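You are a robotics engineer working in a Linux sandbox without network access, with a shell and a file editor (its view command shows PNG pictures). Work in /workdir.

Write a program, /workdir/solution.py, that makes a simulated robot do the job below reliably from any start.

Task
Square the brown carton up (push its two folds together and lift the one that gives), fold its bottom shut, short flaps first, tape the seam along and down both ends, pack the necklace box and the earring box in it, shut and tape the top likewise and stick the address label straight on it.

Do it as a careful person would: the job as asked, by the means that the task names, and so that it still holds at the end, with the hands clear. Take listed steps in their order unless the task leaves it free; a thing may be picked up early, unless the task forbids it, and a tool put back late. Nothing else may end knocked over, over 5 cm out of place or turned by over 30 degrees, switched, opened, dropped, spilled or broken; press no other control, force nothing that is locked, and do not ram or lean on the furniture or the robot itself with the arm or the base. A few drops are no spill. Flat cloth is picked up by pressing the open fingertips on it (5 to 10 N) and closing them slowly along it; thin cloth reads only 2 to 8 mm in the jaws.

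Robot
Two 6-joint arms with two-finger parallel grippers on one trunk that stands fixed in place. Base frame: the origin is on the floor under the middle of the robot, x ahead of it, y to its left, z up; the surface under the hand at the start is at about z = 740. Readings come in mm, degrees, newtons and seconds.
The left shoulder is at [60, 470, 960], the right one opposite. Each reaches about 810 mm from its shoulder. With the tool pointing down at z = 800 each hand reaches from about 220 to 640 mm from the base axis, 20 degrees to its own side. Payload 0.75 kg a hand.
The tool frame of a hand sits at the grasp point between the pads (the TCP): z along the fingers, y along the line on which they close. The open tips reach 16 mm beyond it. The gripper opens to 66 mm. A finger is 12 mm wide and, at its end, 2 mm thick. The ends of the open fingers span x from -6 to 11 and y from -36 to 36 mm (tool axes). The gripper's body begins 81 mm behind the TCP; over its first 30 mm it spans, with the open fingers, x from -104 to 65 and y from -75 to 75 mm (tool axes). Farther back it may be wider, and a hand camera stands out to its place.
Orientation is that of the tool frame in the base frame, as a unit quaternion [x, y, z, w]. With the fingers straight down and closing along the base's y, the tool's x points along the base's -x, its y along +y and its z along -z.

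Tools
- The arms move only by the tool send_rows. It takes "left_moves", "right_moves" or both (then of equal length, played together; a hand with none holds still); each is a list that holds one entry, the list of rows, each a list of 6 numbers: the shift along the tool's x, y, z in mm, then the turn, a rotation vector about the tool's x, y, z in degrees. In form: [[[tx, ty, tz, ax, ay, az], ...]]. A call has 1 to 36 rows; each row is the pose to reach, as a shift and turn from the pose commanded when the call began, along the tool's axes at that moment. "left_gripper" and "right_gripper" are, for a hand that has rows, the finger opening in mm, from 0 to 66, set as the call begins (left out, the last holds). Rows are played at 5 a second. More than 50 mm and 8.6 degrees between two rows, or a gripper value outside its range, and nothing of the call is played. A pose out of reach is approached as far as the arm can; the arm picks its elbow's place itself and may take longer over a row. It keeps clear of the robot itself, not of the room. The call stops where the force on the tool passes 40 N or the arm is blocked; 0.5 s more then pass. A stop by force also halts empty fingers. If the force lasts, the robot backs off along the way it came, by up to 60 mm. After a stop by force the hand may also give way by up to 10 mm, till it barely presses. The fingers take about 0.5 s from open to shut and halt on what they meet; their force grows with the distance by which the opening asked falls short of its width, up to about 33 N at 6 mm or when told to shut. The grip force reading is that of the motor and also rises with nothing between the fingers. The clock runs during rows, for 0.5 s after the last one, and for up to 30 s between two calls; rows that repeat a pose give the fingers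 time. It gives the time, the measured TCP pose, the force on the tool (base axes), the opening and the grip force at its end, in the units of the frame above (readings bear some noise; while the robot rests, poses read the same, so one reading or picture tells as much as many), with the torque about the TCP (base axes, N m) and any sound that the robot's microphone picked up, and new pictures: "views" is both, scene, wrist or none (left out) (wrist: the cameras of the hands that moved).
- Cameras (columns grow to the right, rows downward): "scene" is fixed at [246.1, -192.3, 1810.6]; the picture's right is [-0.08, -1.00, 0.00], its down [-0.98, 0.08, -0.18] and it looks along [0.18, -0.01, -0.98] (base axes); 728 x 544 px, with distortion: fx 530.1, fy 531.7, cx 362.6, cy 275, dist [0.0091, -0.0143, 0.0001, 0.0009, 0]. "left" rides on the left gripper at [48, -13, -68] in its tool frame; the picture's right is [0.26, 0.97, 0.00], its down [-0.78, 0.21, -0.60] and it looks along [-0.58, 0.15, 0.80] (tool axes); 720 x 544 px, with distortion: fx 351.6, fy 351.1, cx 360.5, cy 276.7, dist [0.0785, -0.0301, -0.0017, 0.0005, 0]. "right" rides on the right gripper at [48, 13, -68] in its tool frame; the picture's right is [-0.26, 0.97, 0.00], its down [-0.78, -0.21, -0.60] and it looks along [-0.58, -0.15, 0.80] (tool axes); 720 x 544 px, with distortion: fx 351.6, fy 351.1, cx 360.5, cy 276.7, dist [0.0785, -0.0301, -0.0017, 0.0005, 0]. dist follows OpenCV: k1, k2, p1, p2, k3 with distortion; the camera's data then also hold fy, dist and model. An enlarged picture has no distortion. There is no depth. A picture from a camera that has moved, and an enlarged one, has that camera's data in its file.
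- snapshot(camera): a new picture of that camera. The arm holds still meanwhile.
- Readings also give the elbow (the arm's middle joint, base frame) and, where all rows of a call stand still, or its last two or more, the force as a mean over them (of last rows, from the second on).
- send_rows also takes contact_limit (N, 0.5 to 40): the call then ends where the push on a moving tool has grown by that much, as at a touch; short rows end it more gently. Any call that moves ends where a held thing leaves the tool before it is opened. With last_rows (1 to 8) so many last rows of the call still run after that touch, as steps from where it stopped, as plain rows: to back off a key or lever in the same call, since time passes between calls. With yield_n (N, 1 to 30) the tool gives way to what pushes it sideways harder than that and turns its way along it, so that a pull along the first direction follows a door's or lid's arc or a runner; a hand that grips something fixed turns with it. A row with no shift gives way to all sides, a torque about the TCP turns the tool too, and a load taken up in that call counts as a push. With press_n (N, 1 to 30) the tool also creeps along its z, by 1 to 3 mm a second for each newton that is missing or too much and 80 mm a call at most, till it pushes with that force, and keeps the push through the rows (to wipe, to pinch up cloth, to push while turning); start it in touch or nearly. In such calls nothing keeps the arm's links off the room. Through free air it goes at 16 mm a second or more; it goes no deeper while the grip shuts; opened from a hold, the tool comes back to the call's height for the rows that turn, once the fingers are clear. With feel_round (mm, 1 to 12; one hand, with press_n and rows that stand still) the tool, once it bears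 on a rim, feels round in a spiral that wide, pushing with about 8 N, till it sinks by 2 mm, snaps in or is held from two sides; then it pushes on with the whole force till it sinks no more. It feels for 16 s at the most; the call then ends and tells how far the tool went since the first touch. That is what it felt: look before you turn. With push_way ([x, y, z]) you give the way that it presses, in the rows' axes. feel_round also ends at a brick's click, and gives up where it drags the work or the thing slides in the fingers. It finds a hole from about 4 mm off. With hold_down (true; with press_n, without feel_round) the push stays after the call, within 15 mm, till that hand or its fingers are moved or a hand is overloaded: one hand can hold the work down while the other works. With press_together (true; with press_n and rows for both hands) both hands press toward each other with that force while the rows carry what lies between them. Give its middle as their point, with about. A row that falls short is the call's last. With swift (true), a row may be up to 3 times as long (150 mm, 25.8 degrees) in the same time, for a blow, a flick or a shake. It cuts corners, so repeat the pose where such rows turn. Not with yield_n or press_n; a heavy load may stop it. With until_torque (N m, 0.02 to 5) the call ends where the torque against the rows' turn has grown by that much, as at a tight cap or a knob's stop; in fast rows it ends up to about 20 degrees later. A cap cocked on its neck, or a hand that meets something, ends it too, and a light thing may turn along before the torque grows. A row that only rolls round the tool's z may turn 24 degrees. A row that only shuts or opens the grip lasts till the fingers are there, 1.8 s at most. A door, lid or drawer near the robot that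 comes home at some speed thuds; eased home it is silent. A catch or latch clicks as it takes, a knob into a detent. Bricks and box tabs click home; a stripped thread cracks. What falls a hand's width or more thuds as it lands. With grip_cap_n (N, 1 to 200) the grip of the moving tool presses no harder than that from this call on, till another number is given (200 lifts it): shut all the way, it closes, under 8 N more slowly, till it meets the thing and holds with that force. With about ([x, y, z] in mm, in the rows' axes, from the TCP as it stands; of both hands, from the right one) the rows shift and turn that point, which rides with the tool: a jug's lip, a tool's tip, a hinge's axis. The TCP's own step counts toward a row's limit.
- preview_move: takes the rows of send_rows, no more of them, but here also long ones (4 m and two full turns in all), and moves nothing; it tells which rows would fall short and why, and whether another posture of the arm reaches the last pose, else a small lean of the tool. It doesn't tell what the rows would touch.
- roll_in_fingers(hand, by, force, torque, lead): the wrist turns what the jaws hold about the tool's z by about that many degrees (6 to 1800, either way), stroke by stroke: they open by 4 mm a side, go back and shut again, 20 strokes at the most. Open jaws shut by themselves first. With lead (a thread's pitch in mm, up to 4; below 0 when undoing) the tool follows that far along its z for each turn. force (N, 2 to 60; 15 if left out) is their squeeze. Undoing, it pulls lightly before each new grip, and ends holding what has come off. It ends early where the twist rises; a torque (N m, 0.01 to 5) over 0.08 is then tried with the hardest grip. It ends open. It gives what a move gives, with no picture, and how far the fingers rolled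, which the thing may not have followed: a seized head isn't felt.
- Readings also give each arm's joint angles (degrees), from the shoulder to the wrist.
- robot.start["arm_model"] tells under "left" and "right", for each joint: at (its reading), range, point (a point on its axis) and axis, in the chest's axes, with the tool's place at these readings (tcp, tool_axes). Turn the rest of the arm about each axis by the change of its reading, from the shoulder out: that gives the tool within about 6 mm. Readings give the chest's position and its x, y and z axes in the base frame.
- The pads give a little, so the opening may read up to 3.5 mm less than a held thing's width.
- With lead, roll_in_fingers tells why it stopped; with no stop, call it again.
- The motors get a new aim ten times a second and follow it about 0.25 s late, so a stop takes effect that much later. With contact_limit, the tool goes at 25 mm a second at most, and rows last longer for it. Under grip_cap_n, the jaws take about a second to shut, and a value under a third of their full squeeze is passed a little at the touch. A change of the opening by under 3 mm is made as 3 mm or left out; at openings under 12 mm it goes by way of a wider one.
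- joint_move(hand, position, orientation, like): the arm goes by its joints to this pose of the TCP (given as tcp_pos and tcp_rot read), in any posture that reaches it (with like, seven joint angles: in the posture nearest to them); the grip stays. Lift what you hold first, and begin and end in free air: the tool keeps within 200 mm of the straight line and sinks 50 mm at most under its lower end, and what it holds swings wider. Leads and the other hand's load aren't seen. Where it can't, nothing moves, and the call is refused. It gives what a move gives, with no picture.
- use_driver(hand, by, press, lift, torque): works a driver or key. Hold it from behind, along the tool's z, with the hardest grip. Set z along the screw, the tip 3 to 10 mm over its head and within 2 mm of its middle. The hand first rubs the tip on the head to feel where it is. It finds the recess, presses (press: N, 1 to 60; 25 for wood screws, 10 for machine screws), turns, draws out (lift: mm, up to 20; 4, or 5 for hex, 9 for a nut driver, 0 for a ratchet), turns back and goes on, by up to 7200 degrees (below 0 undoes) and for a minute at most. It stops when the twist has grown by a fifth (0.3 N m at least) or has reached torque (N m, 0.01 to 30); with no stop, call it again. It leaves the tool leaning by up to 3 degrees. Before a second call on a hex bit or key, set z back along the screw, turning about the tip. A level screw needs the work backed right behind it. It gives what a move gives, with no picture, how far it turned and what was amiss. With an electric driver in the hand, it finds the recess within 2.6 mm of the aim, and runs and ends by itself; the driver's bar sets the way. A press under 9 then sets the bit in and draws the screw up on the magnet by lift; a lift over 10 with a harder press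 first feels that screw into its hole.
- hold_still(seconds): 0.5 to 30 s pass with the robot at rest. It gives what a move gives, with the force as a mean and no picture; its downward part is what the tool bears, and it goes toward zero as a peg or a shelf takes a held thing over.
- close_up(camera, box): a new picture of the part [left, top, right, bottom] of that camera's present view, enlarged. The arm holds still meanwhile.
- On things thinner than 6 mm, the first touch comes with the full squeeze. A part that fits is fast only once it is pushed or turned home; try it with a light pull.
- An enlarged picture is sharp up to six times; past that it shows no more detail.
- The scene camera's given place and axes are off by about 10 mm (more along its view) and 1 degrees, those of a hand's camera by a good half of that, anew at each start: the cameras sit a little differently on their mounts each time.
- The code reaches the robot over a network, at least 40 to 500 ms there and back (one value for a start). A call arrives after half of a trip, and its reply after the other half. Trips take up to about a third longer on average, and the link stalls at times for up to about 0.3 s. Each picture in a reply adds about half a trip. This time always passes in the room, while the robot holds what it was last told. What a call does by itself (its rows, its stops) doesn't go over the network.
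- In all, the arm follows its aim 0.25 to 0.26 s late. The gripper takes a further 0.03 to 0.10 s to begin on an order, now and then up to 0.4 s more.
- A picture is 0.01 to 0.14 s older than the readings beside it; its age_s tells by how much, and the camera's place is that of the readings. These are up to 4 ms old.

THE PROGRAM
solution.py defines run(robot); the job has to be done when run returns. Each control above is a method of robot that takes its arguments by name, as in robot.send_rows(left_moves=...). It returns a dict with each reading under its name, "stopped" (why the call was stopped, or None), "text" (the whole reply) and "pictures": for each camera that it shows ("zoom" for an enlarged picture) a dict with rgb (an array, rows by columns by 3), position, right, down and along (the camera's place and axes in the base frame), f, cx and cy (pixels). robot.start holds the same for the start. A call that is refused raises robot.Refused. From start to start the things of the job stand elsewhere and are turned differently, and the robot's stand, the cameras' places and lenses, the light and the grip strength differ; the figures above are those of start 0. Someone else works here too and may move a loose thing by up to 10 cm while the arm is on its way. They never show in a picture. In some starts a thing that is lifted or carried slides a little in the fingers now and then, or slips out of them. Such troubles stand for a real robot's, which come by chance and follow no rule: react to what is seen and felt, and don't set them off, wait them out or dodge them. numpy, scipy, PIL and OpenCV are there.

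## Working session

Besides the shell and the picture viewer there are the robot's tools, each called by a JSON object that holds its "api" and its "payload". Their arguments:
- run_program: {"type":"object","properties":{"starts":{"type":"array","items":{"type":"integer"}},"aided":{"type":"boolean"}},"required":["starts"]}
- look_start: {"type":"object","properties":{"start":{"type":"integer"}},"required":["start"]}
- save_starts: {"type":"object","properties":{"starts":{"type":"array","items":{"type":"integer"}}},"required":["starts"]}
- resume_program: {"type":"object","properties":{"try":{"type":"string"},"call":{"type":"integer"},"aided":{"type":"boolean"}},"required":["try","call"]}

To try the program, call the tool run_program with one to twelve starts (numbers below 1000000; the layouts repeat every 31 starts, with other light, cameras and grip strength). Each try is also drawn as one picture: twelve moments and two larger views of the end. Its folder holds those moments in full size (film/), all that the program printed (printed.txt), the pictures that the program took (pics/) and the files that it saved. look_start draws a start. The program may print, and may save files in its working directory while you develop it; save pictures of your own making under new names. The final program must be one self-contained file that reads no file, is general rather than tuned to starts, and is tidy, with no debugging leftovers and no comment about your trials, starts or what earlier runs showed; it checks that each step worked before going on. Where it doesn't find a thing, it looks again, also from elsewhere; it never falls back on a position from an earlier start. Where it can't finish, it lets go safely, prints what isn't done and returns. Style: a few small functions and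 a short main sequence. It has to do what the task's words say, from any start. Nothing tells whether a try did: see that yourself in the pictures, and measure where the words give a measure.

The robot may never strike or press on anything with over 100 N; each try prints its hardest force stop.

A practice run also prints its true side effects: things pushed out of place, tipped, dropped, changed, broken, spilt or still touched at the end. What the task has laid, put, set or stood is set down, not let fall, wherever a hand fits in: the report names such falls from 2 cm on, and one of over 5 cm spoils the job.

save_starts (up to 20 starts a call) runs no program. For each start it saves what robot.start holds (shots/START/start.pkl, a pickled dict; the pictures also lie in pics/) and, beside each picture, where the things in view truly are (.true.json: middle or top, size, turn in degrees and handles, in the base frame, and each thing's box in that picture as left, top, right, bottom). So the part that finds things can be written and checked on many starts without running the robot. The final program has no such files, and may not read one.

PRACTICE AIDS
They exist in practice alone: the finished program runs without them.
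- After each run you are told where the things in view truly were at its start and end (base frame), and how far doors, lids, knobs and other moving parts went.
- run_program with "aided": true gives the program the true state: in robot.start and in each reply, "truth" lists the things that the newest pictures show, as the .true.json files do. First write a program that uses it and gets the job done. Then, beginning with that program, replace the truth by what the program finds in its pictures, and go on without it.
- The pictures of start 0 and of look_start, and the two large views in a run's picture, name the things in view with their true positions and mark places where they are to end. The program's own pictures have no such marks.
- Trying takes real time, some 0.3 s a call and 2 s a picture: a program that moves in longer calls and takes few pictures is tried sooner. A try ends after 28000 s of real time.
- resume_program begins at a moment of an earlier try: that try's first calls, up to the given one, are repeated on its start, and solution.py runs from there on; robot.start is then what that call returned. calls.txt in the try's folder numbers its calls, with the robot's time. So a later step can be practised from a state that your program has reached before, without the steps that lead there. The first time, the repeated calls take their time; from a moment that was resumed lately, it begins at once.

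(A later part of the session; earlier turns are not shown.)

```bash
cd /workdir; cat src/s8_a_carton.py
```

```text
# ---------------------------------------------------------------- where to work

SWINGS = (-12, 0, 12, 24)


def clearance(things, room):
    return gaps(skin([box for thing in things for box in thing.boxes()], 40), room).min()


def elbow_room(hand, pose, opening, room, touching=False):
    """How far a hand in the pose keeps from the room, less what it lacks in reach and in its joints' play."""
    return max((min(30, clearances(hand, q, opening, room, None, touching).min()) - lack(q[2], 30)
                - 3 * lack(min(joint_margin(q), q[4] - 10), 12) for q in postures(hand, *pose[:2])[:1]), default=-99)


def blend(thing, place, shares=(0, .33, .66, 1), lift=0):
    """The thing on its way to a place."""
    step = np.r_[place[:2] - thing.place[:2], wrap(place[2] - thing.yaw)]
    return [thing.placed(thing.place + step * share, lift) for share in shares]


def near(thing, place, within, turn):
    return norm(thing.place[:2] - place[:2]) < within and abs(wrap(thing.yaw - place[2])) < turn


def cheapest(cost, ideal, weights, *ranges):
    """The place (x, y, yaw) from the ranges with the least sum of its cost and its weighted distance from the ideal."""
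    places = np.array(list(itertools.product(*ranges)), float)
    distances, best = np.abs(places - ideal) @ weights, (np.inf, None)
    for k in np.argsort(distances):
        if distances[k] < best[0]:
            best = min(best, (distances[k] + cost(places[k]), k))
    return places[best[1]]


def choose_places(job):
    """Places for squaring the carton, for folding and taping it, for turning it over and for raising the tape gun."""
    flat, gun = job.carton, job.things['tape gun']
    job.gun_rest = gun.placed((job.front + 250, job.left_edge - 925, 0))
    stays = job.things['label feeder'].boxes() + job.gun_rest.boxes() + [job.leaflet]
    erect = flat.but(shear=90, R=np.eye(3)).resting()
    turns = somersault(erect.folded(range(4), 90))

    def squaring(place):
        carton = flat.placed(place)
        left = min(3 * lack(min(elbow_room('left', anchor(carton, swing, 18, 0, up), 0, stays + [PLATFORM]) for up in (0, 50)), 12)
                   + 2 * overstretch('left', anchor(carton, swing, 0, 0), 52) for swing in SWINGS[:3])
        return (left + 3 * lack(elbow_room('right', notch(carton, 2, 12), 66, stays), 12) + 4 * lack(clearance([carton, sheared(carton, 135)], stays), 20)
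                + 2 * lack(anchor(carton, 0, 0, 0)[0][0], job.front + 30) + 2 * lack(place[0], job.front + 100)
                + 2 * lack(720, norm(carton.at(-150, 0, 100)[:2] - shoulder('left')[:2])))

    def working(place):
        return 3 * lack(clearance([erect.placed(place)], stays), 40) + 3 * lack(place[0], job.front + 70)

    def packing(place):
        return working(place) + 4 * lack(622, norm(place[:2] - shoulder('left')[:2]))

    def turning(place):
        steps = [step.placed(place) for step in turns[::2]]
        hands = [elbow_room(hand, spindle(step, hand, 1, 0, 20), 66 * (hand == 'right'), stays) for hand in SIDE for step in steps[::5]]
        return 3 * lack(clearance(steps, stays), 25) + 3 * lack(min(hands), 10) + 3 * lack(place[0], job.front + 55)

    def raising(place):
        return 4 * lack(clearance([gun.placed(place)], [job.leaflet]), 25) + lack(place[0], job.front + 150)

    job.squaring_place = cheapest(squaring, (465, -200, -90), (.4, .1, .6), range(405, 501, 15), range(-360, -60, 10), range(-100, -59, 10))
    if near(flat, np.array([462, -220, -88]), 150, 13) and 425 < flat.place[0] < 500 and squaring(flat.place) < 10:
        job.squaring_place = flat.place
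    job.bottom_place = cheapest(working, (395, -85, -50), (1, .7, 4), range(355, 446, 10), range(-145, -20, 10), (-58, -50))
    job.top_place = cheapest(packing, (395, -40, -50), (1, .7, 4), range(345, 446, 10), range(-100, 0, 10), (-58, -50))
    job.turning_place = cheapest(turning, (410, -90, -86), (1, .3, 3), range(365, 456, 15), range(-210, -20, 15), (-86, -78))
    job.raising_place = cheapest(raising, (470, -460, 32), (1, 1, 1), range(410, 531, 15), range(-520, -440, 20), [32])
    square, turned = flat.placed(job.squaring_place), [step.placed(job.turning_place) for step in turns]
    hands = [('left', anchor(square, 6, 10, 0), 0), ('right', notch(square, 2, 12), 66),
             ('left', spindle(turned[-1], 'left', 1, 0, 20), 0), ('right', spindle(turned[-1], 'right', 1, 0, 20), 66)]
    cartons = blend(flat, job.squaring_place)[1:] + [sheared(square, 135)] + turned
    boxes = [box for hand, pose, opening in hands for q in postures(hand, *pose[:2])[:1] for box in arm_boxes(hand, q, opening)]
    job.keep_out = ([box.grown(15) for box in boxes + [box for carton in cartons for box in carton.boxes()]]
                    + [erect.placed(place).grown(45) for place in (job.bottom_place, job.top_place, job.turning_place)])


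# ---------------------------------------------------------------- the two small boxes

def item_grip(item, height=0, lean=16):
    return item.at(-4, 0, item.half[2] - 1 + height), item.R @ aimed(0, 90 - lean)


def pick_item(job, name, leans=(16,)):
    """Take a box by its long sides. Close to the label the hand tilts away, and the box follows as the fingers shut."""
    bot = job.bot

    def gripped(item, turn, tilt):
        return item.but(centre=item.centre + Z * abs(tilt) / 5, R=item.R @ rz(turn) @ rx(tilt))

    def best(item, *tilts):
        options = {(turn, tilt, lean): [item_grip(gripped(item, turn, tilt), height, lean) for height in (70, 28, 0)]
                   for turn in (0, 180) for tilt in tilts for lean in leans}
        return Plan('left', options, 66, job.room(name), cost=lambda _, tilt, lean: (lean + abs(tilt)) / 2)

    def planner(item):
        with suppress(NoWay):
            upright = best(item, 0)
            if clearances('left', upright.joints[-1], 66, job.things['label feeder'].boxes()).min() > 2:
                return [upright]
        return [best(item, 0, 15, -15)]

    item, plan = engage(job, name, planner)
    bot.go('left', plan.poses[1])
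    bot.settle('left')
    if not near(job.measure(item), item.place, 10, 6):
        raise Lost(f'the {name} has moved')
    bot.go('left', plan.poses[2], speed=8)
    bot.grip('left', 0, 12)
    if abs(bot.left.opening + 1 - 2 * item.half[1]) > 5:
        raise Trouble(f'the {name} is not between the fingers')
    del job.things[name]
    bot.left.held = gripped(item, *plan.key[:2]).seen_from(*bot.left.pose)
    rise(bot, ['left'], 70)


def holding(held, thing, height=0):
    """Tool pose that brings what is held to where the thing is, or above it."""
    R = thing.R @ held.R.T
    return thing.centre + Z * height - R @ held.centre, R


def set_item_down(job):
    """Stand the box that the left hand holds on a free part of the table."""
    bot, held = job.bot, job.bot.left.held
    item = held.but(centre=Z * (TABLE + held.half[2]), R=np.eye(3))
    room = job.room()
    things = [box for thing in job.things.values() for box in thing.boxes()]

    def cost(place):
        there = item.placed(place)
        corners = there.skin()
        tight = (lack(clearance([there], job.keep_out), 5) + lack(clearance([there, item.placed(place, 60)], things), 25)
                 + lack(corners[:, 0].min(), job.front - 8) + lack(job.left_edge + 15, corners[:, 1].max()))
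        return 4 * tight + 2 * lack(min(elbow_room('left', pose, 66, room, True) for pose in (item_grip(there), holding(held, there))), 8)

    item = item.placed(cheapest(cost, (job.front + 110, job.left_edge - 50, -45), (.05, .05, .02),
                                range(job.front + 20, 660, 20), range(0, job.left_edge, 15), (45, 0, -45, -90, -135)))
    plan = Plan('left', {(): [holding(held, item, height) for height in (70, 20, 0)]}, 50, room)
    travel(bot, 'left', plan.joints[0], room)
    bot.go('left', plan.poses[1])
    bot.settle('left')
    bot.go('left', plan.poses[2], speed=5)
    bot.grip('left', 66)
    bot.left.held = None
    leave(job, ['left'], item)


def clear_the_way(job):
    """Move the tape gun and the small boxes aside if they lie where the carton or the hands will need room."""
    if clearance([job.things['tape gun']], job.keep_out) < 0:
        bring_gun(job, job.gun_rest.place)
    job.gun_rest = job.things['tape gun']
    for name in sorted((item.name for item in ITEMS), key=lambda name: -job.things[name].centre[1]):
        if clearance([job.things[name]], job.keep_out) < -4:
            pick_item(job, name, (16, 32, 45))
            set_item_down(job)


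def pack_item(job, name, side):
    """Lay a box in the carton beside the seam. It goes in tilted, so that the gripper clears the flaps."""
    bot = job.bot
    pick_item(job, name)
    held = bot.left.held

    def inside(carton):
        height = 2 * CARD + 1 + held.half[1] * sin(16) + held.half[2] * cos(16)
        return held.but(centre=carton.at(0, side * 29, height - TOP), R=carton.R @ rx(side * 16))

    def planner(carton):
        p, R = holding(held, inside(carton))
        poses = [(p + Z * 185, R @ ry(-14))] + [(p + Z * height, R) for height in (120, 40, 0)]
        return [Plan('left', {(): poses}, 50, job.room())]

    carton, plan = engage(job, 'carton', planner)
    bot.go('left', plan.poses[1])
    bot.settle('left')
    bot.go('left', *plan.poses[2:], speed=8)
    bot.grip('left', 60)
    bot.left.held = None
    p, R = plan.poses[-1]
    bot.go('left', (p - R[:, 2] * 15, R), plan.poses[2], plan.poses[0], speed=10)
    job.withdraw()
    find_item(job, held.placed(job.measure(carton).place))
    if name not in job.packed:
        raise Lost(f'the {name} is not in the carton')


def shows_on_floor(job, colour):
    """Whether a fair patch of the colour is seen inside the carton."""
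    carton = job.carton
    floor = carton.centre + area(-90, 90, -60, 60, 2 * CARD + 30 - TOP, 4) @ carton.R.T
    for view in (evidence.view for evidence in job.look_at(carton)):
        points = floor[in_sight(view.eye[0], floor, carton.boxes())]
        if len(points) and (view.sample(points[None], colour_maps(view.rgb)[colour]) > .8).sum() * 16 > 700:
            return True
    return False


def find_item(job, item):
    """See whether a box lies in the carton, or else where."""
    open_top = job.carton.lower[0]
    if not (open_top and shows_on_floor(job, item.colour)):
        inside = job.find(item).seen_from(job.carton.centre, job.carton.R).centre
        if not open_top or (np.abs(inside) > job.carton.half).any():
            return
    job.packed.add(item.name)
    job.things.pop(item.name, None)


# ---------------------------------------------------------------- squaring the carton and standing it up

def drag_flat(job, share=1):
    """Slide the flat carton to its place under two pressing fingertips, or as far as they reach."""
    bot, force = job.bot, 7

    def press(carton, hand, x, z, dip, roll, height=0, force=0):
        point = np.r_[carton.at(x, 0, z)[:2], TABLE + 10 + height]
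        return tip_at(point, aimed(heading(job.carton.at(x, 0, z) - shoulder(hand)), dip, roll), Z * force)

    def way(carton):
        return blend(carton, job.squaring_place, np.linspace(0, share, 4))

    def planner(carton):
        return [Plan(hand, {key: [press(carton, hand, *key, 40)] + [press(step, hand, *key) for step in way(carton)]
                            for key in itertools.product(xs, (-30, 30, -100, 100), (90, 75, 60, 50, 42), (0, 90, -90))},
                     0, job.room('carton'), cost=lambda x, z, dip, roll: (90 - dip) * (.3 if roll else .5) + abs(z) / 10)
                for hand, xs in (('left', (-150, -90, -50)), ('right', (150, 110)))]

    try:
        carton, *plans = engage(job, 'carton', planner)
    except NoWay:
        if share < .4:
            raise
        return drag_flat(job, share * .55)
    steps = way(carton)
    for part, *bearing in ((steps[:1], 2, 0), (steps[:1], 0, force), (steps[1:], 0, force), (steps[-1:], 0, 0)):
        bot.follow({plan.hand: [press(step, plan.hand, *plan.key, *bearing) for step in part] for plan in plans},
                   speed=7, turn=3)
    return leave(job, SIDE, steps[-1], height=50)


def fold_frame(carton):
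    """Middle of the lowest wall of a lying carton, on the table, and the way along it."""
    along = carton.R[:, 0]
    return np.r_[carton.centre[:2], TABLE] - along * WIDE / 2 * cos(carton.shear) + carton.R[:, 2] * 30, along


def sheared(carton, shear):
    """A lying carton at another shear, with its lowest wall where it was."""
    return carton.moved(carton.R[:, 0] * WIDE / 2 * (cos(shear) - cos(carton.shear)), np.eye(3)).but(shear=shear).resting()


def anchor(carton, swing, gap, force, height=0):
    """Left fingertips against the lower left fold. While they push, they also bear on the table."""
    origin, along = fold_frame(carton)
    way = rz(swing) @ along
    return tip_at(origin - along * (LONG / 2 + 1 + gap) + Z * (height + 1), frame(way - Z, way), Z * 4 * (force > 0) - along * force)


def notch(carton, angle, gap=0, push=0, down=0):
    """Right hand, open, with the tip of its outer finger in the right fold, which has come round by the angle."""
    origin, along = fold_frame(carton)
    outward = along * cos(angle) + Z * sin(angle)
    point = origin + along * (LONG / 2 + gap) + Z * CARD + outward * WIDE
    return tip_at(point, frame(-along * sin(27) - Z * cos(27), -along), along * push + outward * down, -33)


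def lift_fold(bot, left, right, angles, speed, most=16):
    pushes = np.interp(angles, (15, 40, 90), (most, 7, 3))
    bot.follow({'left': [left(0, max(push, 7)) for push in pushes],
                'right': [right(angle, 0, push) for angle, push in zip(angles, pushes)]}, speed=speed)


def opens(bot, left, right, first, push):
    """Push the folds together and lift the right one a little. If they don't come nearer as they should, go back."""
    bot.follow({'left': [left(14, 0, 8), left(9, .1)], 'right': [right(first, gap) for gap in (22, 6)]}, speed=6)
    bot.settle('right', .7)
    bot.follow({'left': [left(0, 4)], 'right': [right(first, 0, 1)]}, speed=3)
    bot.left.stand()
    if first > 2:
        return True
    lift_fold(bot, left, right, (2, 5, 10, 15), 4, push)
    lift_fold(bot, left, right, (22, 31), 8, push)
    if abs(norm(bot.left.pose[0] - bot.right.pose[0]) - norm(bot.left.aim[0] - bot.right.aim[0])) < 7:
        return True
    lift_fold(bot, left, right, (22, 15, 7), 8, push)
    bot.follow({'left': [left(20, 0, 8)], 'right': [right(7, 25)]}, speed=6)
    return False


def square_up(job):
    """Push the folds together and lift the right one round, well past square, since the card springs back."""
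    bot = job.bot

    def planner(carton):
        first, room = max(2, carton.shear - 5), job.room('carton')
        lefts = {(swing,): [anchor(carton, swing, 20, 0, 50), anchor(carton, swing, 9, 0)] for swing in SWINGS}
        rights = [shifted(notch(carton, first, 15), Z * 50)] + [notch(carton, angle, 15) for angle in (first, 45, 90, 140)]
        return [Plan('left', lefts, 0, room, cost=lambda swing: abs(swing) / 4 + overstretch('left', anchor(carton, swing, 0, 0), 52)),
                Plan('right', {(): rights}, 66, room)]

    def left(*how):
        return shifted(anchor(carton, *plan.key, *how), Z * bot.left.felt)

    def right(*how, height=0):
        return shifted(notch(carton, *how), Z * (bot.right.felt + height))

    carton, plan, _ = engage(job, 'carton', planner)
    first = max(2, carton.shear - 5)
    if first == 2:
        bot.feel_table('left', anchor(carton, *plan.key, 14, 0))
        bot.feel_table('right', shifted(notch(carton, 2, 15), Z * -7.8))
    if not any(opens(bot, left, partial(right, height=height), first, push) for height, push in ((0, 16), (-1.5, 18), (1.5, 20), (-3, 20))):
        raise Trouble('the carton does not open')
    lift_fold(bot, left, right, [angle for angle in range(40, 90, 10) if angle > first] + [90], 10)
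    bot.go('right', right(90, 0, 0, 8))
    bot.go('left', left(15, 0, 10), left(25, 0, 60), left(80, 0, 130))
    bot.go('right', *(right(angle, 0, 0, 8) for angle in range(100, 141, 10)), speed=8)
    bot.wait(5)
    bot.go('right', *(right(angle, 0, 0, (angle - 90) / 10) for angle in (130, 120, 110)), speed=8)
    bot.go('right', right(110, height=30), speed=8)
    leave(job, ['right'], *(sheared(carton, shear) for shear in (92, 66, 40, 2)), height=40)


def flap_grip(carton, side, depth, along, slant, flip):
    """Jaws on the free edge of a long flap."""
    hinge, axes = carton.flap(side, carton.upper[side])
    return carton.at(*hinge + axes @ [0, along, FLAP - depth]), carton.R @ axes @ rx(slant) @ frame(-Z, X * flip)


def move_by_flap(job, side, ways, slants):
    """Take the carton by a long flap with the right hand and move it along the best of the ways."""
    bot = job.bot

    def planner(carton):
        room, options = job.room('carton'), {}
        for way in ways(carton):
            tight = 2 * lack(clearance(way[1:-1], room[len(SURROUNDINGS):]), 20)
            for key in itertools.product((0, -20), slants, (1, -1)):
                options[(tight, way[-1], *key)] = ([flap_grip(way[0], side, -25, *key)] + [flap_grip(step, side, 11, *key) for step in way]
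                                                   + [flap_grip(way[-1], side, -30, *key)])
        return [Plan('right', options, 44, room, cost=lambda tight, *_: tight)]

    carton, plan = engage(job, 'carton', planner)
    bot.go('right', plan.poses[1], speed=8)
    bot.settle('right')
    bot.grip('right', 0)
    if not 1 < bot.right.opening < 6:
        raise Trouble('the flap is not between the fingers')
    bot.go('right', *plan.poses[2:-2], speed=12)
    bot.go('right', plan.poses[-2], speed=6)
    bot.grip('right', 30)
    bot.go('right', plan.poses[-1], speed=10)
    leave(job, ['right'], plan.key[1], height=30)


def stand_up(job):
    """Tip the lying carton onto its top flaps."""
    def ways(carton):
        for x, y in itertools.product({max(x, job.front + 70) for x in (385, 415)}, (-110, -160, -220, -280)):
            yield [step.but(R=step.R @ rx(-angle)).placed(step.place, lift).folded([1], bend) for angle, lift, bend in
                   ((0, 0, -8), (10, 55, -4), (25, 100, 0), (45, 120, 0), (65, 120, 0), (90, 100, 0), (90, 47, 0))
                   for step in blend(carton, np.array([x, y, max(carton.yaw, -88)]), [angle / 90])]

    move_by_flap(job, 1, ways, (-20, -10, 0, 10, 20))


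def carry(job, place):
    move_by_flap(job, 3, lambda carton: [[carton] + blend(carton, place, lift=22) + [carton.placed(place)]], (-10, 0, 10, 20))


# ---------------------------------------------------------------- moving the carton between two hands

def clasp(job, way, grasp, keys, openings):
    """Press on both short walls and move the carton through the poses of a way."""
    bot = job.bot

    def planner(carton):
        steps = way(carton)
        stages = [(steps[0], 20)] + [(step, 0) for step in steps] + [(steps[-1], 20)]
        rooms = [job.room('carton') + step.boxes() for step, _ in stages]
        return [Plan(hand, {key: [grasp(step, hand, *key, gap) for step, gap in stages] for key in keys[hand]},
                     openings[hand], rooms) for hand in SIDE]

    carton, *plans = engage(job, 'carton', planner)
    steps = way(carton)
    for part, gap, force, speed in ((steps[:1], 3, 0, 6), (steps[:1], 0, 12, 6), (steps[1:-1], 0, 12, 9),
                                    (steps[-1:], 0, 12, 6), (steps[-1:], 0, 0, 6), (steps[-1:], 20, 0, 8)):
        bot.follow({plan.hand: [grasp(step, plan.hand, *plan.key, gap, force) for step in part] for plan in plans},
                   speed=speed, turn=4)
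    return steps[-1]


def on_end(carton, hand, R, z, gap, force):
    outward = -SIDE[hand] * carton.R[:, 0]
    return tip_at(carton.at(0, 0, z) + outward * (END + gap), R, outward * force)


def slide_shut(job, place):
    """Carry the carton level when its flaps give no hold."""
    def grasp(carton, hand, slant, roll, gap, force=0):
        return on_end(carton, hand, aimed(carton.yaw + 180 * (hand == 'right') + slant[0], slant[1], roll), -5, gap + 3, force)

    def way(carton):
        return [carton] + blend(carton, place, lift=20) + [carton.placed(place)]

    def move(slants):
        return clasp(job, way, grasp, {hand: list(itertools.product(slants[hand], (0, 180))) for hand in SIDE}, {'left': 0, 'right': 0})

    slants = {'left': [(-40, 35), (-14, 60), (-25, 13), (0, 10)], 'right': [(-20, 35), (0, 60), (-20, 13), (0, 10)]}
    try:
        end = move(slants)
    except NoWay:
        end = move({hand: slants[hand] + [(-45, 13), (-45, 30), (-55, 20), (-35, 50), (-20, 60)] for hand in SIDE})
    leave(job, SIDE, end)


def somersault(carton):
    """The carton, standing or lying on its side, on its way till it stands upside down."""
    first, way = 90 * carton.lying, -1 if carton.R[2, 1] > .7 else 1
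    stages = ((20, 18), (45, 20), (70, 40), (90, 60), (110, 50), (135, 35), (160, 30), (180, 25), (180, 0))
    return [carton.but(R=carton.R @ rx(way * (first - angle))).resting().moved(Z * lift, np.eye(3))
            for angle, lift in ((first, 0), (first, 15)) + stages[3 * carton.lying:]]


def spindle(carton, hand, flip, roll, gap, force=0):
    """The left fingertips as a fixed point to turn about; the open right hand as a chuck that turns the carton."""
    if hand == 'left':
        return on_end(carton, hand, aimed(carton.yaw, 13, roll), -13, gap + 3, force)
    tilt = np.interp(carton.R[2, 2], (-1, -.9, .7, 1), (-10, -4, 3, 15))
    return on_end(carton, hand, carton.R @ ry(-tilt) @ frame(-X, Y * flip), -13, gap + 5 * abs(sin(tilt)), force)


def turn_over(job):
    keys = {'left': [(1, 0), (1, 180)], 'right': [(1, 0), (-1, 0)]}
    end = clasp(job, somersault, spindle, keys, {'left': 0, 'right': 66})
    leave(job, SIDE, *end.but(R=rz(end.yaw)).variants()[:3])


# ---------------------------------------------------------------- folding the flaps

def push_plan(job, carton, hand, side, stages, bearings, dips, room=()):
    """Closed fingertips through stages (the flap's angle; out, along and up on it), clear of the other hand's half."""
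    outward = carton.R @ carton.wall(side)[1][:, 0]
    room = job.room('carton') + [Box(carton.centre - outward * 100 + Z * 200, frame(outward, Z), (260, 400, 200)), *room]
    first, last = stages[0][0], stages[-1][0]
    options = {(bearing, dip, roll): [tip_at(carton.on_flap(side, *stage), aimed(
        heading(-outward) + bearing, dip[0] + (dip[1] - dip[0]) * (stage[0] - first) / (last - first), roll)) for stage in stages]
        for bearing in bearings for dip in dips for roll in (0, 90, 180, -90)}
    return Plan(hand, options, 0, [room + carton.folded([side], stage[0]).boxes() for stage in stages])


def fold_plan(job, carton, hand, side, last, along=0, room=()):
    angles = np.linspace(min(carton.upper[side], 45), last, 8)
    stages = [(angles[0], 27, along, 55)] + [(angle, CARD / 2, along, 55) for angle in angles]
    dips = ((45, 60), (55, 70), (60, 80)) if last > 100 else ((35, 45), (45, 55), (55, 65))
    return push_plan(job, carton, hand, side, stages, (-40, -20, 0, 20, 40, 55, 70), dips, room)


def fold_short_flaps(job):
    carton, *plans = engage(job, 'carton', lambda carton: [fold_plan(job, carton, 'left', 2, 122), fold_plan(job, carton, 'right', 0, 122)])
    push_flaps(job, plans)
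    leave(job, SIDE, carton.folded(SHORT_FLAPS, 62), height=80)


def crimp(job, side):
    """Squeeze a short flap down toward its wall till the crease has set."""
    bot = job.bot

    def planner(carton):
        Q = carton.R @ rz(90 * side)
        options = {(y, lean, flip): [tip_at(carton.centre + Q @ [x, y, z], Q @ frame(-Z, X * flip) @ ry(-lean))
                                     for x, z in ((98, 109), (94, 16), (102, 16))]
                   for y in (-20, 0, 20) for lean in (0, 10, 20, -10, -20) for flip in (1, -1)}
        return [Plan('right', options, 66, job.room('carton') + carton.folded([side], None).boxes())]

    carton, plan = engage(job, 'carton', planner)
    bot.go('right', *plan.poses[1:], speed=10)
    with suppress(Dropped):
        bot.grip('right', 14)
    bot.wait(12)
    bot.grip('right', 66)
    leave(job, ['right'], carton.folded([side], 88), height=95)


def spread_long_flaps(job):
    """Bend the long flaps outward, to make room for the gripper."""
    def planner(carton):
        return [push_plan(job, carton, hand, side, [(first, -24, 0, 105), (first, -24, 0, 58)] + [
            (angle, -10, 0, 58) for angle in np.linspace(first, -48, 4)[1:]], range(-90, 91, 30), ((55, 55), (65, 65), (75, 75)))
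            for hand, side in zip(SIDE, LONG_FLAPS) for first in [carton.upper[side]]]

    carton, *plans = engage(job, 'carton', planner)
    push_flaps(job, plans)
    job.bot.follow({plan.hand: [shifted(plan.poses[-1], Z * 50 - carton.R[:, 1] * SIDE[plan.hand] * 12)] for plan in plans}, speed=10)
    leave(job, SIDE, carton.folded(LONG_FLAPS, -15), height=30)


def bear_down(job, force):
    """Have the left hand press on the carton where it is, and stay there."""
    p, R = job.bot.left.aim
    job.bot.go('left', (p, R, wrench(Z * force, R @ [4, 0, 16])), speed=4)
    job.bot.left.busy = True


def seam_plan(job, carton):
    """The open left hand comes in over the flap that has sprung up and lands astride the seam, clear of the gun's way."""
    carton = carton.folded(range(4), 90)
    room = job.room('carton') + carton.boxes() + gun_room(carton, (15, 66, 25), (15, 110, 25))
    return Plan('left', {(bearing, dip, roll): [tip_at(carton.at(-70, y, TOP + z), aimed(carton.yaw + bearing, dip, roll))
                                                for y, z in ((16, 77), (16, 47), (8, 22), (0, 0))]
                         for bearing in (0, -15, -30) for dip in (38, 45, 52, 60) for roll in (0, 180)}, 66, room)


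def shut_long_flaps(job):
    """Fold both long flaps and leave the right hand on its own."""
    def planner(carton):
        return [fold_plan(job, carton, 'left', 1, 92), fold_plan(job, carton, 'right', 3, 92, 12, seam_plan(job, carton).boxes())]

    carton, *plans = engage(job, 'carton', planner)
    push_flaps(job, plans)
    job.bot.right.busy = True
    rise(job.bot, ['left'], 80)
    job.things['carton'] = carton.folded([0, 2, 3], 90).folded([1], 45)


def hold_flaps(job):
    """Leave the left hand holding both long flaps shut."""
    bot = job.bot
    carton, plan = engage(job, 'carton', lambda carton: [seam_plan(job, carton)])
    bot.go('left', *plan.poses[1:], speed=8)
    bear_down(job, 13)
    hands, bot.right.busy = ['right'] * bot.right.busy, False
    if not leave(job, hands, carton.folded(range(4), 90), height=80).shut:
        raise Trouble('the long flaps do not stay shut under the hand')
```

```bash
cd /workdir; cat src/s7_senses.py src/s9_main.py
```

```text
# ---------------------------------------------------------------- knowing where things are

WATCH = {hand: postures(hand, *eye_pose(hand, np.array([215, 410 * s - 25, 1240]), (430, -70, 860), 0, 21))[0]
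         for hand, s in SIDE.items()}
ITEMS = [Item('necklace box', (120, 50, 30), 'teal'), Item('earring box', (70, 50, 34), 'pink')]
SURROUNDINGS = [PLATFORM, span((175, -900, 640), (1100, 1100, TABLE)), span((745, -900, TABLE), (1100, 1100, 860))]


def table_edges(views):
    """x of the wooden table's front edge and y of its left edge: the last lines along which it gets much brighter."""
    def step(ahead, along, point):
        grid = np.array([[point(a, b) for b in along] for a in ahead], float)
        changes = []
        for view in views:
            colour = np.log(view.sample(grid) + 15.)
            colour[view.sample(grid, (~covered(view)).astype(np.uint8)) == 0] = np.nan
            changes.append(colour[4:] - colour[:-4])
        changes = np.ma.masked_invalid(np.concatenate(changes, 1))
        change = np.ma.median(changes, 1).filled(0) @ [2, 0, -1] * ramp(changes.count(1).min(1), 0, 25)
        return ahead[np.flatnonzero(change >= max(.15, change.max() * .45)).max(initial=0)]

    front = step(range(172, 380, 3), range(-450, 150, 8), lambda x, y: (x, y, TABLE))
    return front, step(range(460, 150, -3), range(front + 20, 800, 6), lambda y, x: (x, y, TABLE))


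class Job:
    """The robot and what it knows of the things round it."""

    def __init__(self, robot):
        self.bot, self.things, self.fixed, self.packed, self.retries = Bot(robot), {}, list(SURROUNDINGS), set(), 0
        self.gun_home = self.label = None

    @property
    def carton(self):
        return self.things['carton']

    def room(self, *without):
        return self.fixed + [box for name, thing in self.things.items() if name not in without for box in thing.boxes()]

    def withdraw(self, hands=SIDE):
        """Take those of the hands that are free to where they watch the work."""
        for arm in map(self.bot.arms.get, hands):
            if not arm.busy and not arm.held and np.abs(arm.goal - WATCH[arm.hand]).max() > 2:
                travel(self.bot, arm.hand, WATCH[arm.hand], self.room())

    def evidence(self, views, thing):
        top = skin(thing.boxes(), 1e3)[:, 2].max()
        hiding = [box for name, near in self.things.items() for box in near.boxes()
                  if name != thing.name and box.centre[2] > top + 10]
        hiding += [box.moved(*arm.pose) for arm in self.bot.arms.values() for box in arm.cargo() if arm.held.name != thing.name]
        return [Evidence(view, hiding) for view in views]

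    def look_at(self, thing):
        """Evidence from enlarged pictures of all cameras that have the thing in view."""
        corners, views = skin(thing.boxes(), 1e3), []
        margin = max(30, 125 - thing.half[0])
        region = np.vstack([corners + [x, y, 0] for x in (-margin, margin) for y in (-margin, margin)])
        for camera, view in self.bot.whole_views.items():
            if camera in SIDE:
                if isinstance(self.bot.arms[camera].held, Gun) and not isinstance(thing, Gun):
                    continue
                (p, R), (offset, mount), view = self.bot.arms[camera].pose, camera_mount(camera), copy.copy(view)
                view.eye = p + R @ offset, R @ mount
            pixels = view.pixels(skin(thing.boxes(), 30))
            if ((pixels > 0) & (pixels < view.size)).all(1).mean() > .2:
                views.append(self.bot.view(camera, view.box_round(region)))
        return self.evidence(views, thing)

    def measure(self, *guesses):
        """Look for a thing round its guessed places and shapes, and keep the one that fits best."""
        for _ in range(3):
            evidences = self.look_at(guesses[0])
            thing = best_fit(evidences, guesses, 110, 35)
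            if norm(thing.place[:2] - guesses[0].place[:2]) < 30:
                break
            guesses = [thing]
        quality, seen = judge(evidences, thing.sketch(), thing.place)
        if quality < .33 or seen < .4:
            raise Lost(f'the {thing.name} is not seen')
        self.things[thing.name] = thing
        return thing

    def peer(self, hand, target, places):
        """Turn a hand's camera on the target from the first of the places that it reaches well."""
        options = {(rank, roll): [eye_pose(hand, place, target, roll)] for rank, place in enumerate(places) for roll in range(-150, 181, 30)}
        travel(self.bot, hand, Plan(hand, options, 66, self.room(), cost=lambda rank, _: rank * 5).joints[0], self.room(), 66)

    def search(self, *guesses, reach=200, turn=180):
        """Look for a thing all over the table; failing that, with each free hand from nearer by."""
        self.withdraw()
        views, target = [self.bot.view(camera) for camera in ('scene', *SIDE)], guesses[0].centre
        free = [hand for hand, arm in self.bot.arms.items() if not arm.busy and not arm.held]
        for hand in [None] + sorted(free, key=lambda hand: norm(shoulder(hand) - target)):
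            with suppress(Lost, NoWay):
                if hand:
                    self.withdraw()
                    home = unit((shoulder(hand) - target) * [1, 1, 0])
                    self.peer(hand, target, [np.r_[(target + home * back)[:2], 1150] for back in range(60, 400, 60)])
                    views += [self.bot.view(hand), self.bot.view()]
                return self.measure(best_fit(self.evidence(views, guesses[0]), guesses, reach, turn))
        raise Lost(f'the {guesses[0].name} was not found')

    def find(self, thing):
        """Look for a thing that may have moved or fallen."""
        try:
            return self.measure(*thing.variants())
        except Lost:
            return self.search(*thing.variants(), reach=300)

    def survey(self):
        self.withdraw()
        self.front, self.left_edge = table_edges([self.bot.view(camera) for camera in ('scene', *SIDE)])
        self.fixed.append(span((175, self.left_edge + 50, TABLE), (1100, 1100, 830)))
        self.search(Feeder().placed((570, self.left_edge - 170, 0)), turn=75)
        self.search(Gun().placed((490, -480, 0)), turn=60)
        for item in ITEMS:
            self.search(item.placed((self.front + 160, self.left_edge - 170, 0)), turn=90)
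        self.search(Carton().resting().placed((470, -200, -90)))


def best_fit(evidences, guesses, reach, turn):
    return max((fit(evidences, guess, reach, turn) for guess in guesses),
               key=lambda thing: 2 * score(evidences, thing) + judge(evidences, thing.sketch(), thing.place)[0])


def engage(job, name, planner):
    """Take hands to the starts of their plans for a thing and look again. Gives the thing and the plans, fitted to it."""
    for _ in range(3):
        before = job.things[name]
        plans = planner(before)
        job.withdraw([hand for hand in SIDE if all(plan.hand != hand for plan in plans)])
        for plan in plans:
            travel(job.bot, plan.hand, plan.joints[0], job.room(), plan.opening)
        now = job.measure(before)
        if norm(now.place[:2] - before.place[:2]) < 12 and abs(wrap(now.yaw - before.yaw)) < 4:
            turn = rz(now.yaw - before.yaw)
            for plan in plans:
                plan.poses = [(now.centre + turn @ (p - before.centre), turn @ R, *load) for p, R, *load in plan.poses]
            return now, *plans
    raise Trouble(f'the {name} does not keep still')


def push_flaps(job, plans):
    job.bot.follow({plan.hand: plan.poses[1:] for plan in plans}, speed=8)
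    if any(norm(arm.aim[0] - arm.pose[0]) > 20 for arm in job.bot.arms.values()):
        raise Trouble('a flap does not give way')


def leave(job, hands, *expected, height=70):
    """Take the hands away and see what has become of the thing."""
    rise(job.bot, hands, height)
    job.things[expected[0].name] = expected[0]
    job.withdraw()
    return job.measure(*expected)


# ---------------------------------------------------------------- the job

def until(job, done, action, *arguments, tries=3):
    """Repeat an action till its result is seen."""
    for _ in range(tries):
        if done():
            return
        action(job, *arguments)
    if not done():
        raise Trouble(f'{action.__name__.replace("_", " ")} did not work')


def get_ready(job):
    for hand in SIDE:
        job.bot.jump(hand)
    job.things.clear()
    job.leaflet = calibrate(job.bot, 50 * job.retries)
    job.fixed.append(job.leaflet)
    job.survey()


def make_room(job):
    choose_places(job)
    clear_the_way(job)


def bring_carton(job, place):
    until(job, lambda: not job.carton.lying, stand_up)
    within = (15, 5) if job.retries else (30, 9)
    until(job, lambda: near(job.carton, place, *within), carry if job.carton.upper[3] < 30 else slide_shut, place)


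def square_carton(job):
    if job.carton.shear < 20:
        until(job, lambda: near(job.carton, job.squaring_place, 18, 7), drag_flat)
    until(job, lambda: abs(job.carton.shear - 90) < 12, square_up)


def shut_and_tape(job, place):
    bring_carton(job, place)
    if min(job.carton.upper[1::2]) < 30:
        until(job, lambda: min(job.carton.upper[::2]) > 50, fold_short_flaps)
        for side in SHORT_FLAPS:
            crimp(job, side)
            until(job, lambda: job.carton.upper[side] > 80, crimp, side)
    bare = bare_ends(job)
    if 1 in bare:
        tape_far_half(job)
    if -1 in bare:
        tape_near_half(job)
    if bare:
        put_gun_down(job)
        job.measure(job.carton)
        if bare_ends(job):
            raise Trouble('a part of the seam has no tape')


def turn_carton(job):
    if not job.carton.lying and not job.carton.lower[0]:
        bring_carton(job, job.turning_place)
    until(job, lambda: job.carton.lower[0], turn_over)


def pack_boxes(job):
    for item, side in zip(ITEMS, (1, -1)):
        if item.name not in job.packed:
            bring_carton(job, job.top_place)
            until(job, lambda: max(job.carton.upper[1::2]) < -7, spread_long_flaps)
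            pack_item(job, item.name, side)


def shut_top(job):
    job.gun_rest = job.gun_home
    shut_and_tape(job, job.top_place)


def put_gun_back(job):
    until(job, lambda: not job.things['tape gun'].upside_down, flip_gun)
    bring_gun(job, job.gun_rest.place)


def stick_label(job):
    if not job.label:
        if not job.bot.left.held:
            bring_carton(job, job.top_place)
            peel_label(job)
        lay_label(job)
    press_label(job)


STEPS = [('find the things', get_ready), ('make room', make_room), ('square the carton up', square_carton),
         ('fold and tape the bottom', lambda job: shut_and_tape(job, job.bottom_place)),
         ('turn the carton over', turn_carton), ('pack the two boxes', pack_boxes),
         ('fold and tape the top', shut_top), ('put the tape gun back', put_gun_back), ('stick the label on', stick_label)]


def let_go(job):
    """End all pressing and take the hands away. What they carry stays in them."""
    bot = job.bot
    for hand, arm in bot.arms.items():
        bot.jump(hand)
        if arm.held and arm.opening < 15 and not isinstance(arm.held, Label):
            job.things[arm.held.name], arm.held = arm.held.moved(*arm.pose).variants()[0], None
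        arm.busy = False
        if not arm.held and 1 < arm.opening < 60:
            with suppress(Trouble):
                bot.grip(hand, min(66, arm.opening + 35))
    for hand, arm in bot.arms.items():
        if isinstance(arm.held, Gun):
            park_gun(job)
        elif np.abs(arm.goal - WATCH[hand]).max() > 5:
            with suppress(Trouble):
                bot.go(hand, shifted(arm.aim, -25 * arm.aim[1][:, 2] * (not arm.held)), speed=8)
            with suppress(Trouble):
                rise(bot, [hand], 120 if arm.held else 70)
    job.withdraw()


def put_down(job):
    """Lay down the tape gun or a box that a hand still carries."""
    if job.bot.right.held:
        put_gun_down(job)
    if isinstance(job.bot.left.held, Item):
        set_item_down(job)


def recover(job):
    """After a mishap, free the hands and find everything again."""
    let_go(job)
    for name in ('carton', 'tape gun'):
        if name in job.things:
            job.find(job.things[name])
    for item in [thing for thing in job.things.values() if isinstance(thing, Item)]:
        find_item(job, item)
    put_down(job)
    if job.gun_home:
        put_gun_back(job)


def attempt(job, step, most=6):
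    for job.retries in range(most):
        try:
            if job.retries:
                recover(job)
            return step(job)
        except Trouble as trouble:
            if job.retries == most - 1:
                raise
            print(f'Trying again: {trouble}.')


def run(robot):
    job = Job(robot)
    for done, (_, step) in enumerate(STEPS):
        try:
            attempt(job, step)
        except Exception as trouble:
            for action in (let_go, put_down):
                with suppress(Trouble):
                    action(job)
            print(f'Stopped: {trouble}. Not done: {", ".join(what for what, _ in STEPS[done:])}.')
            return
    print('The carton is packed, taped and labelled.')
```

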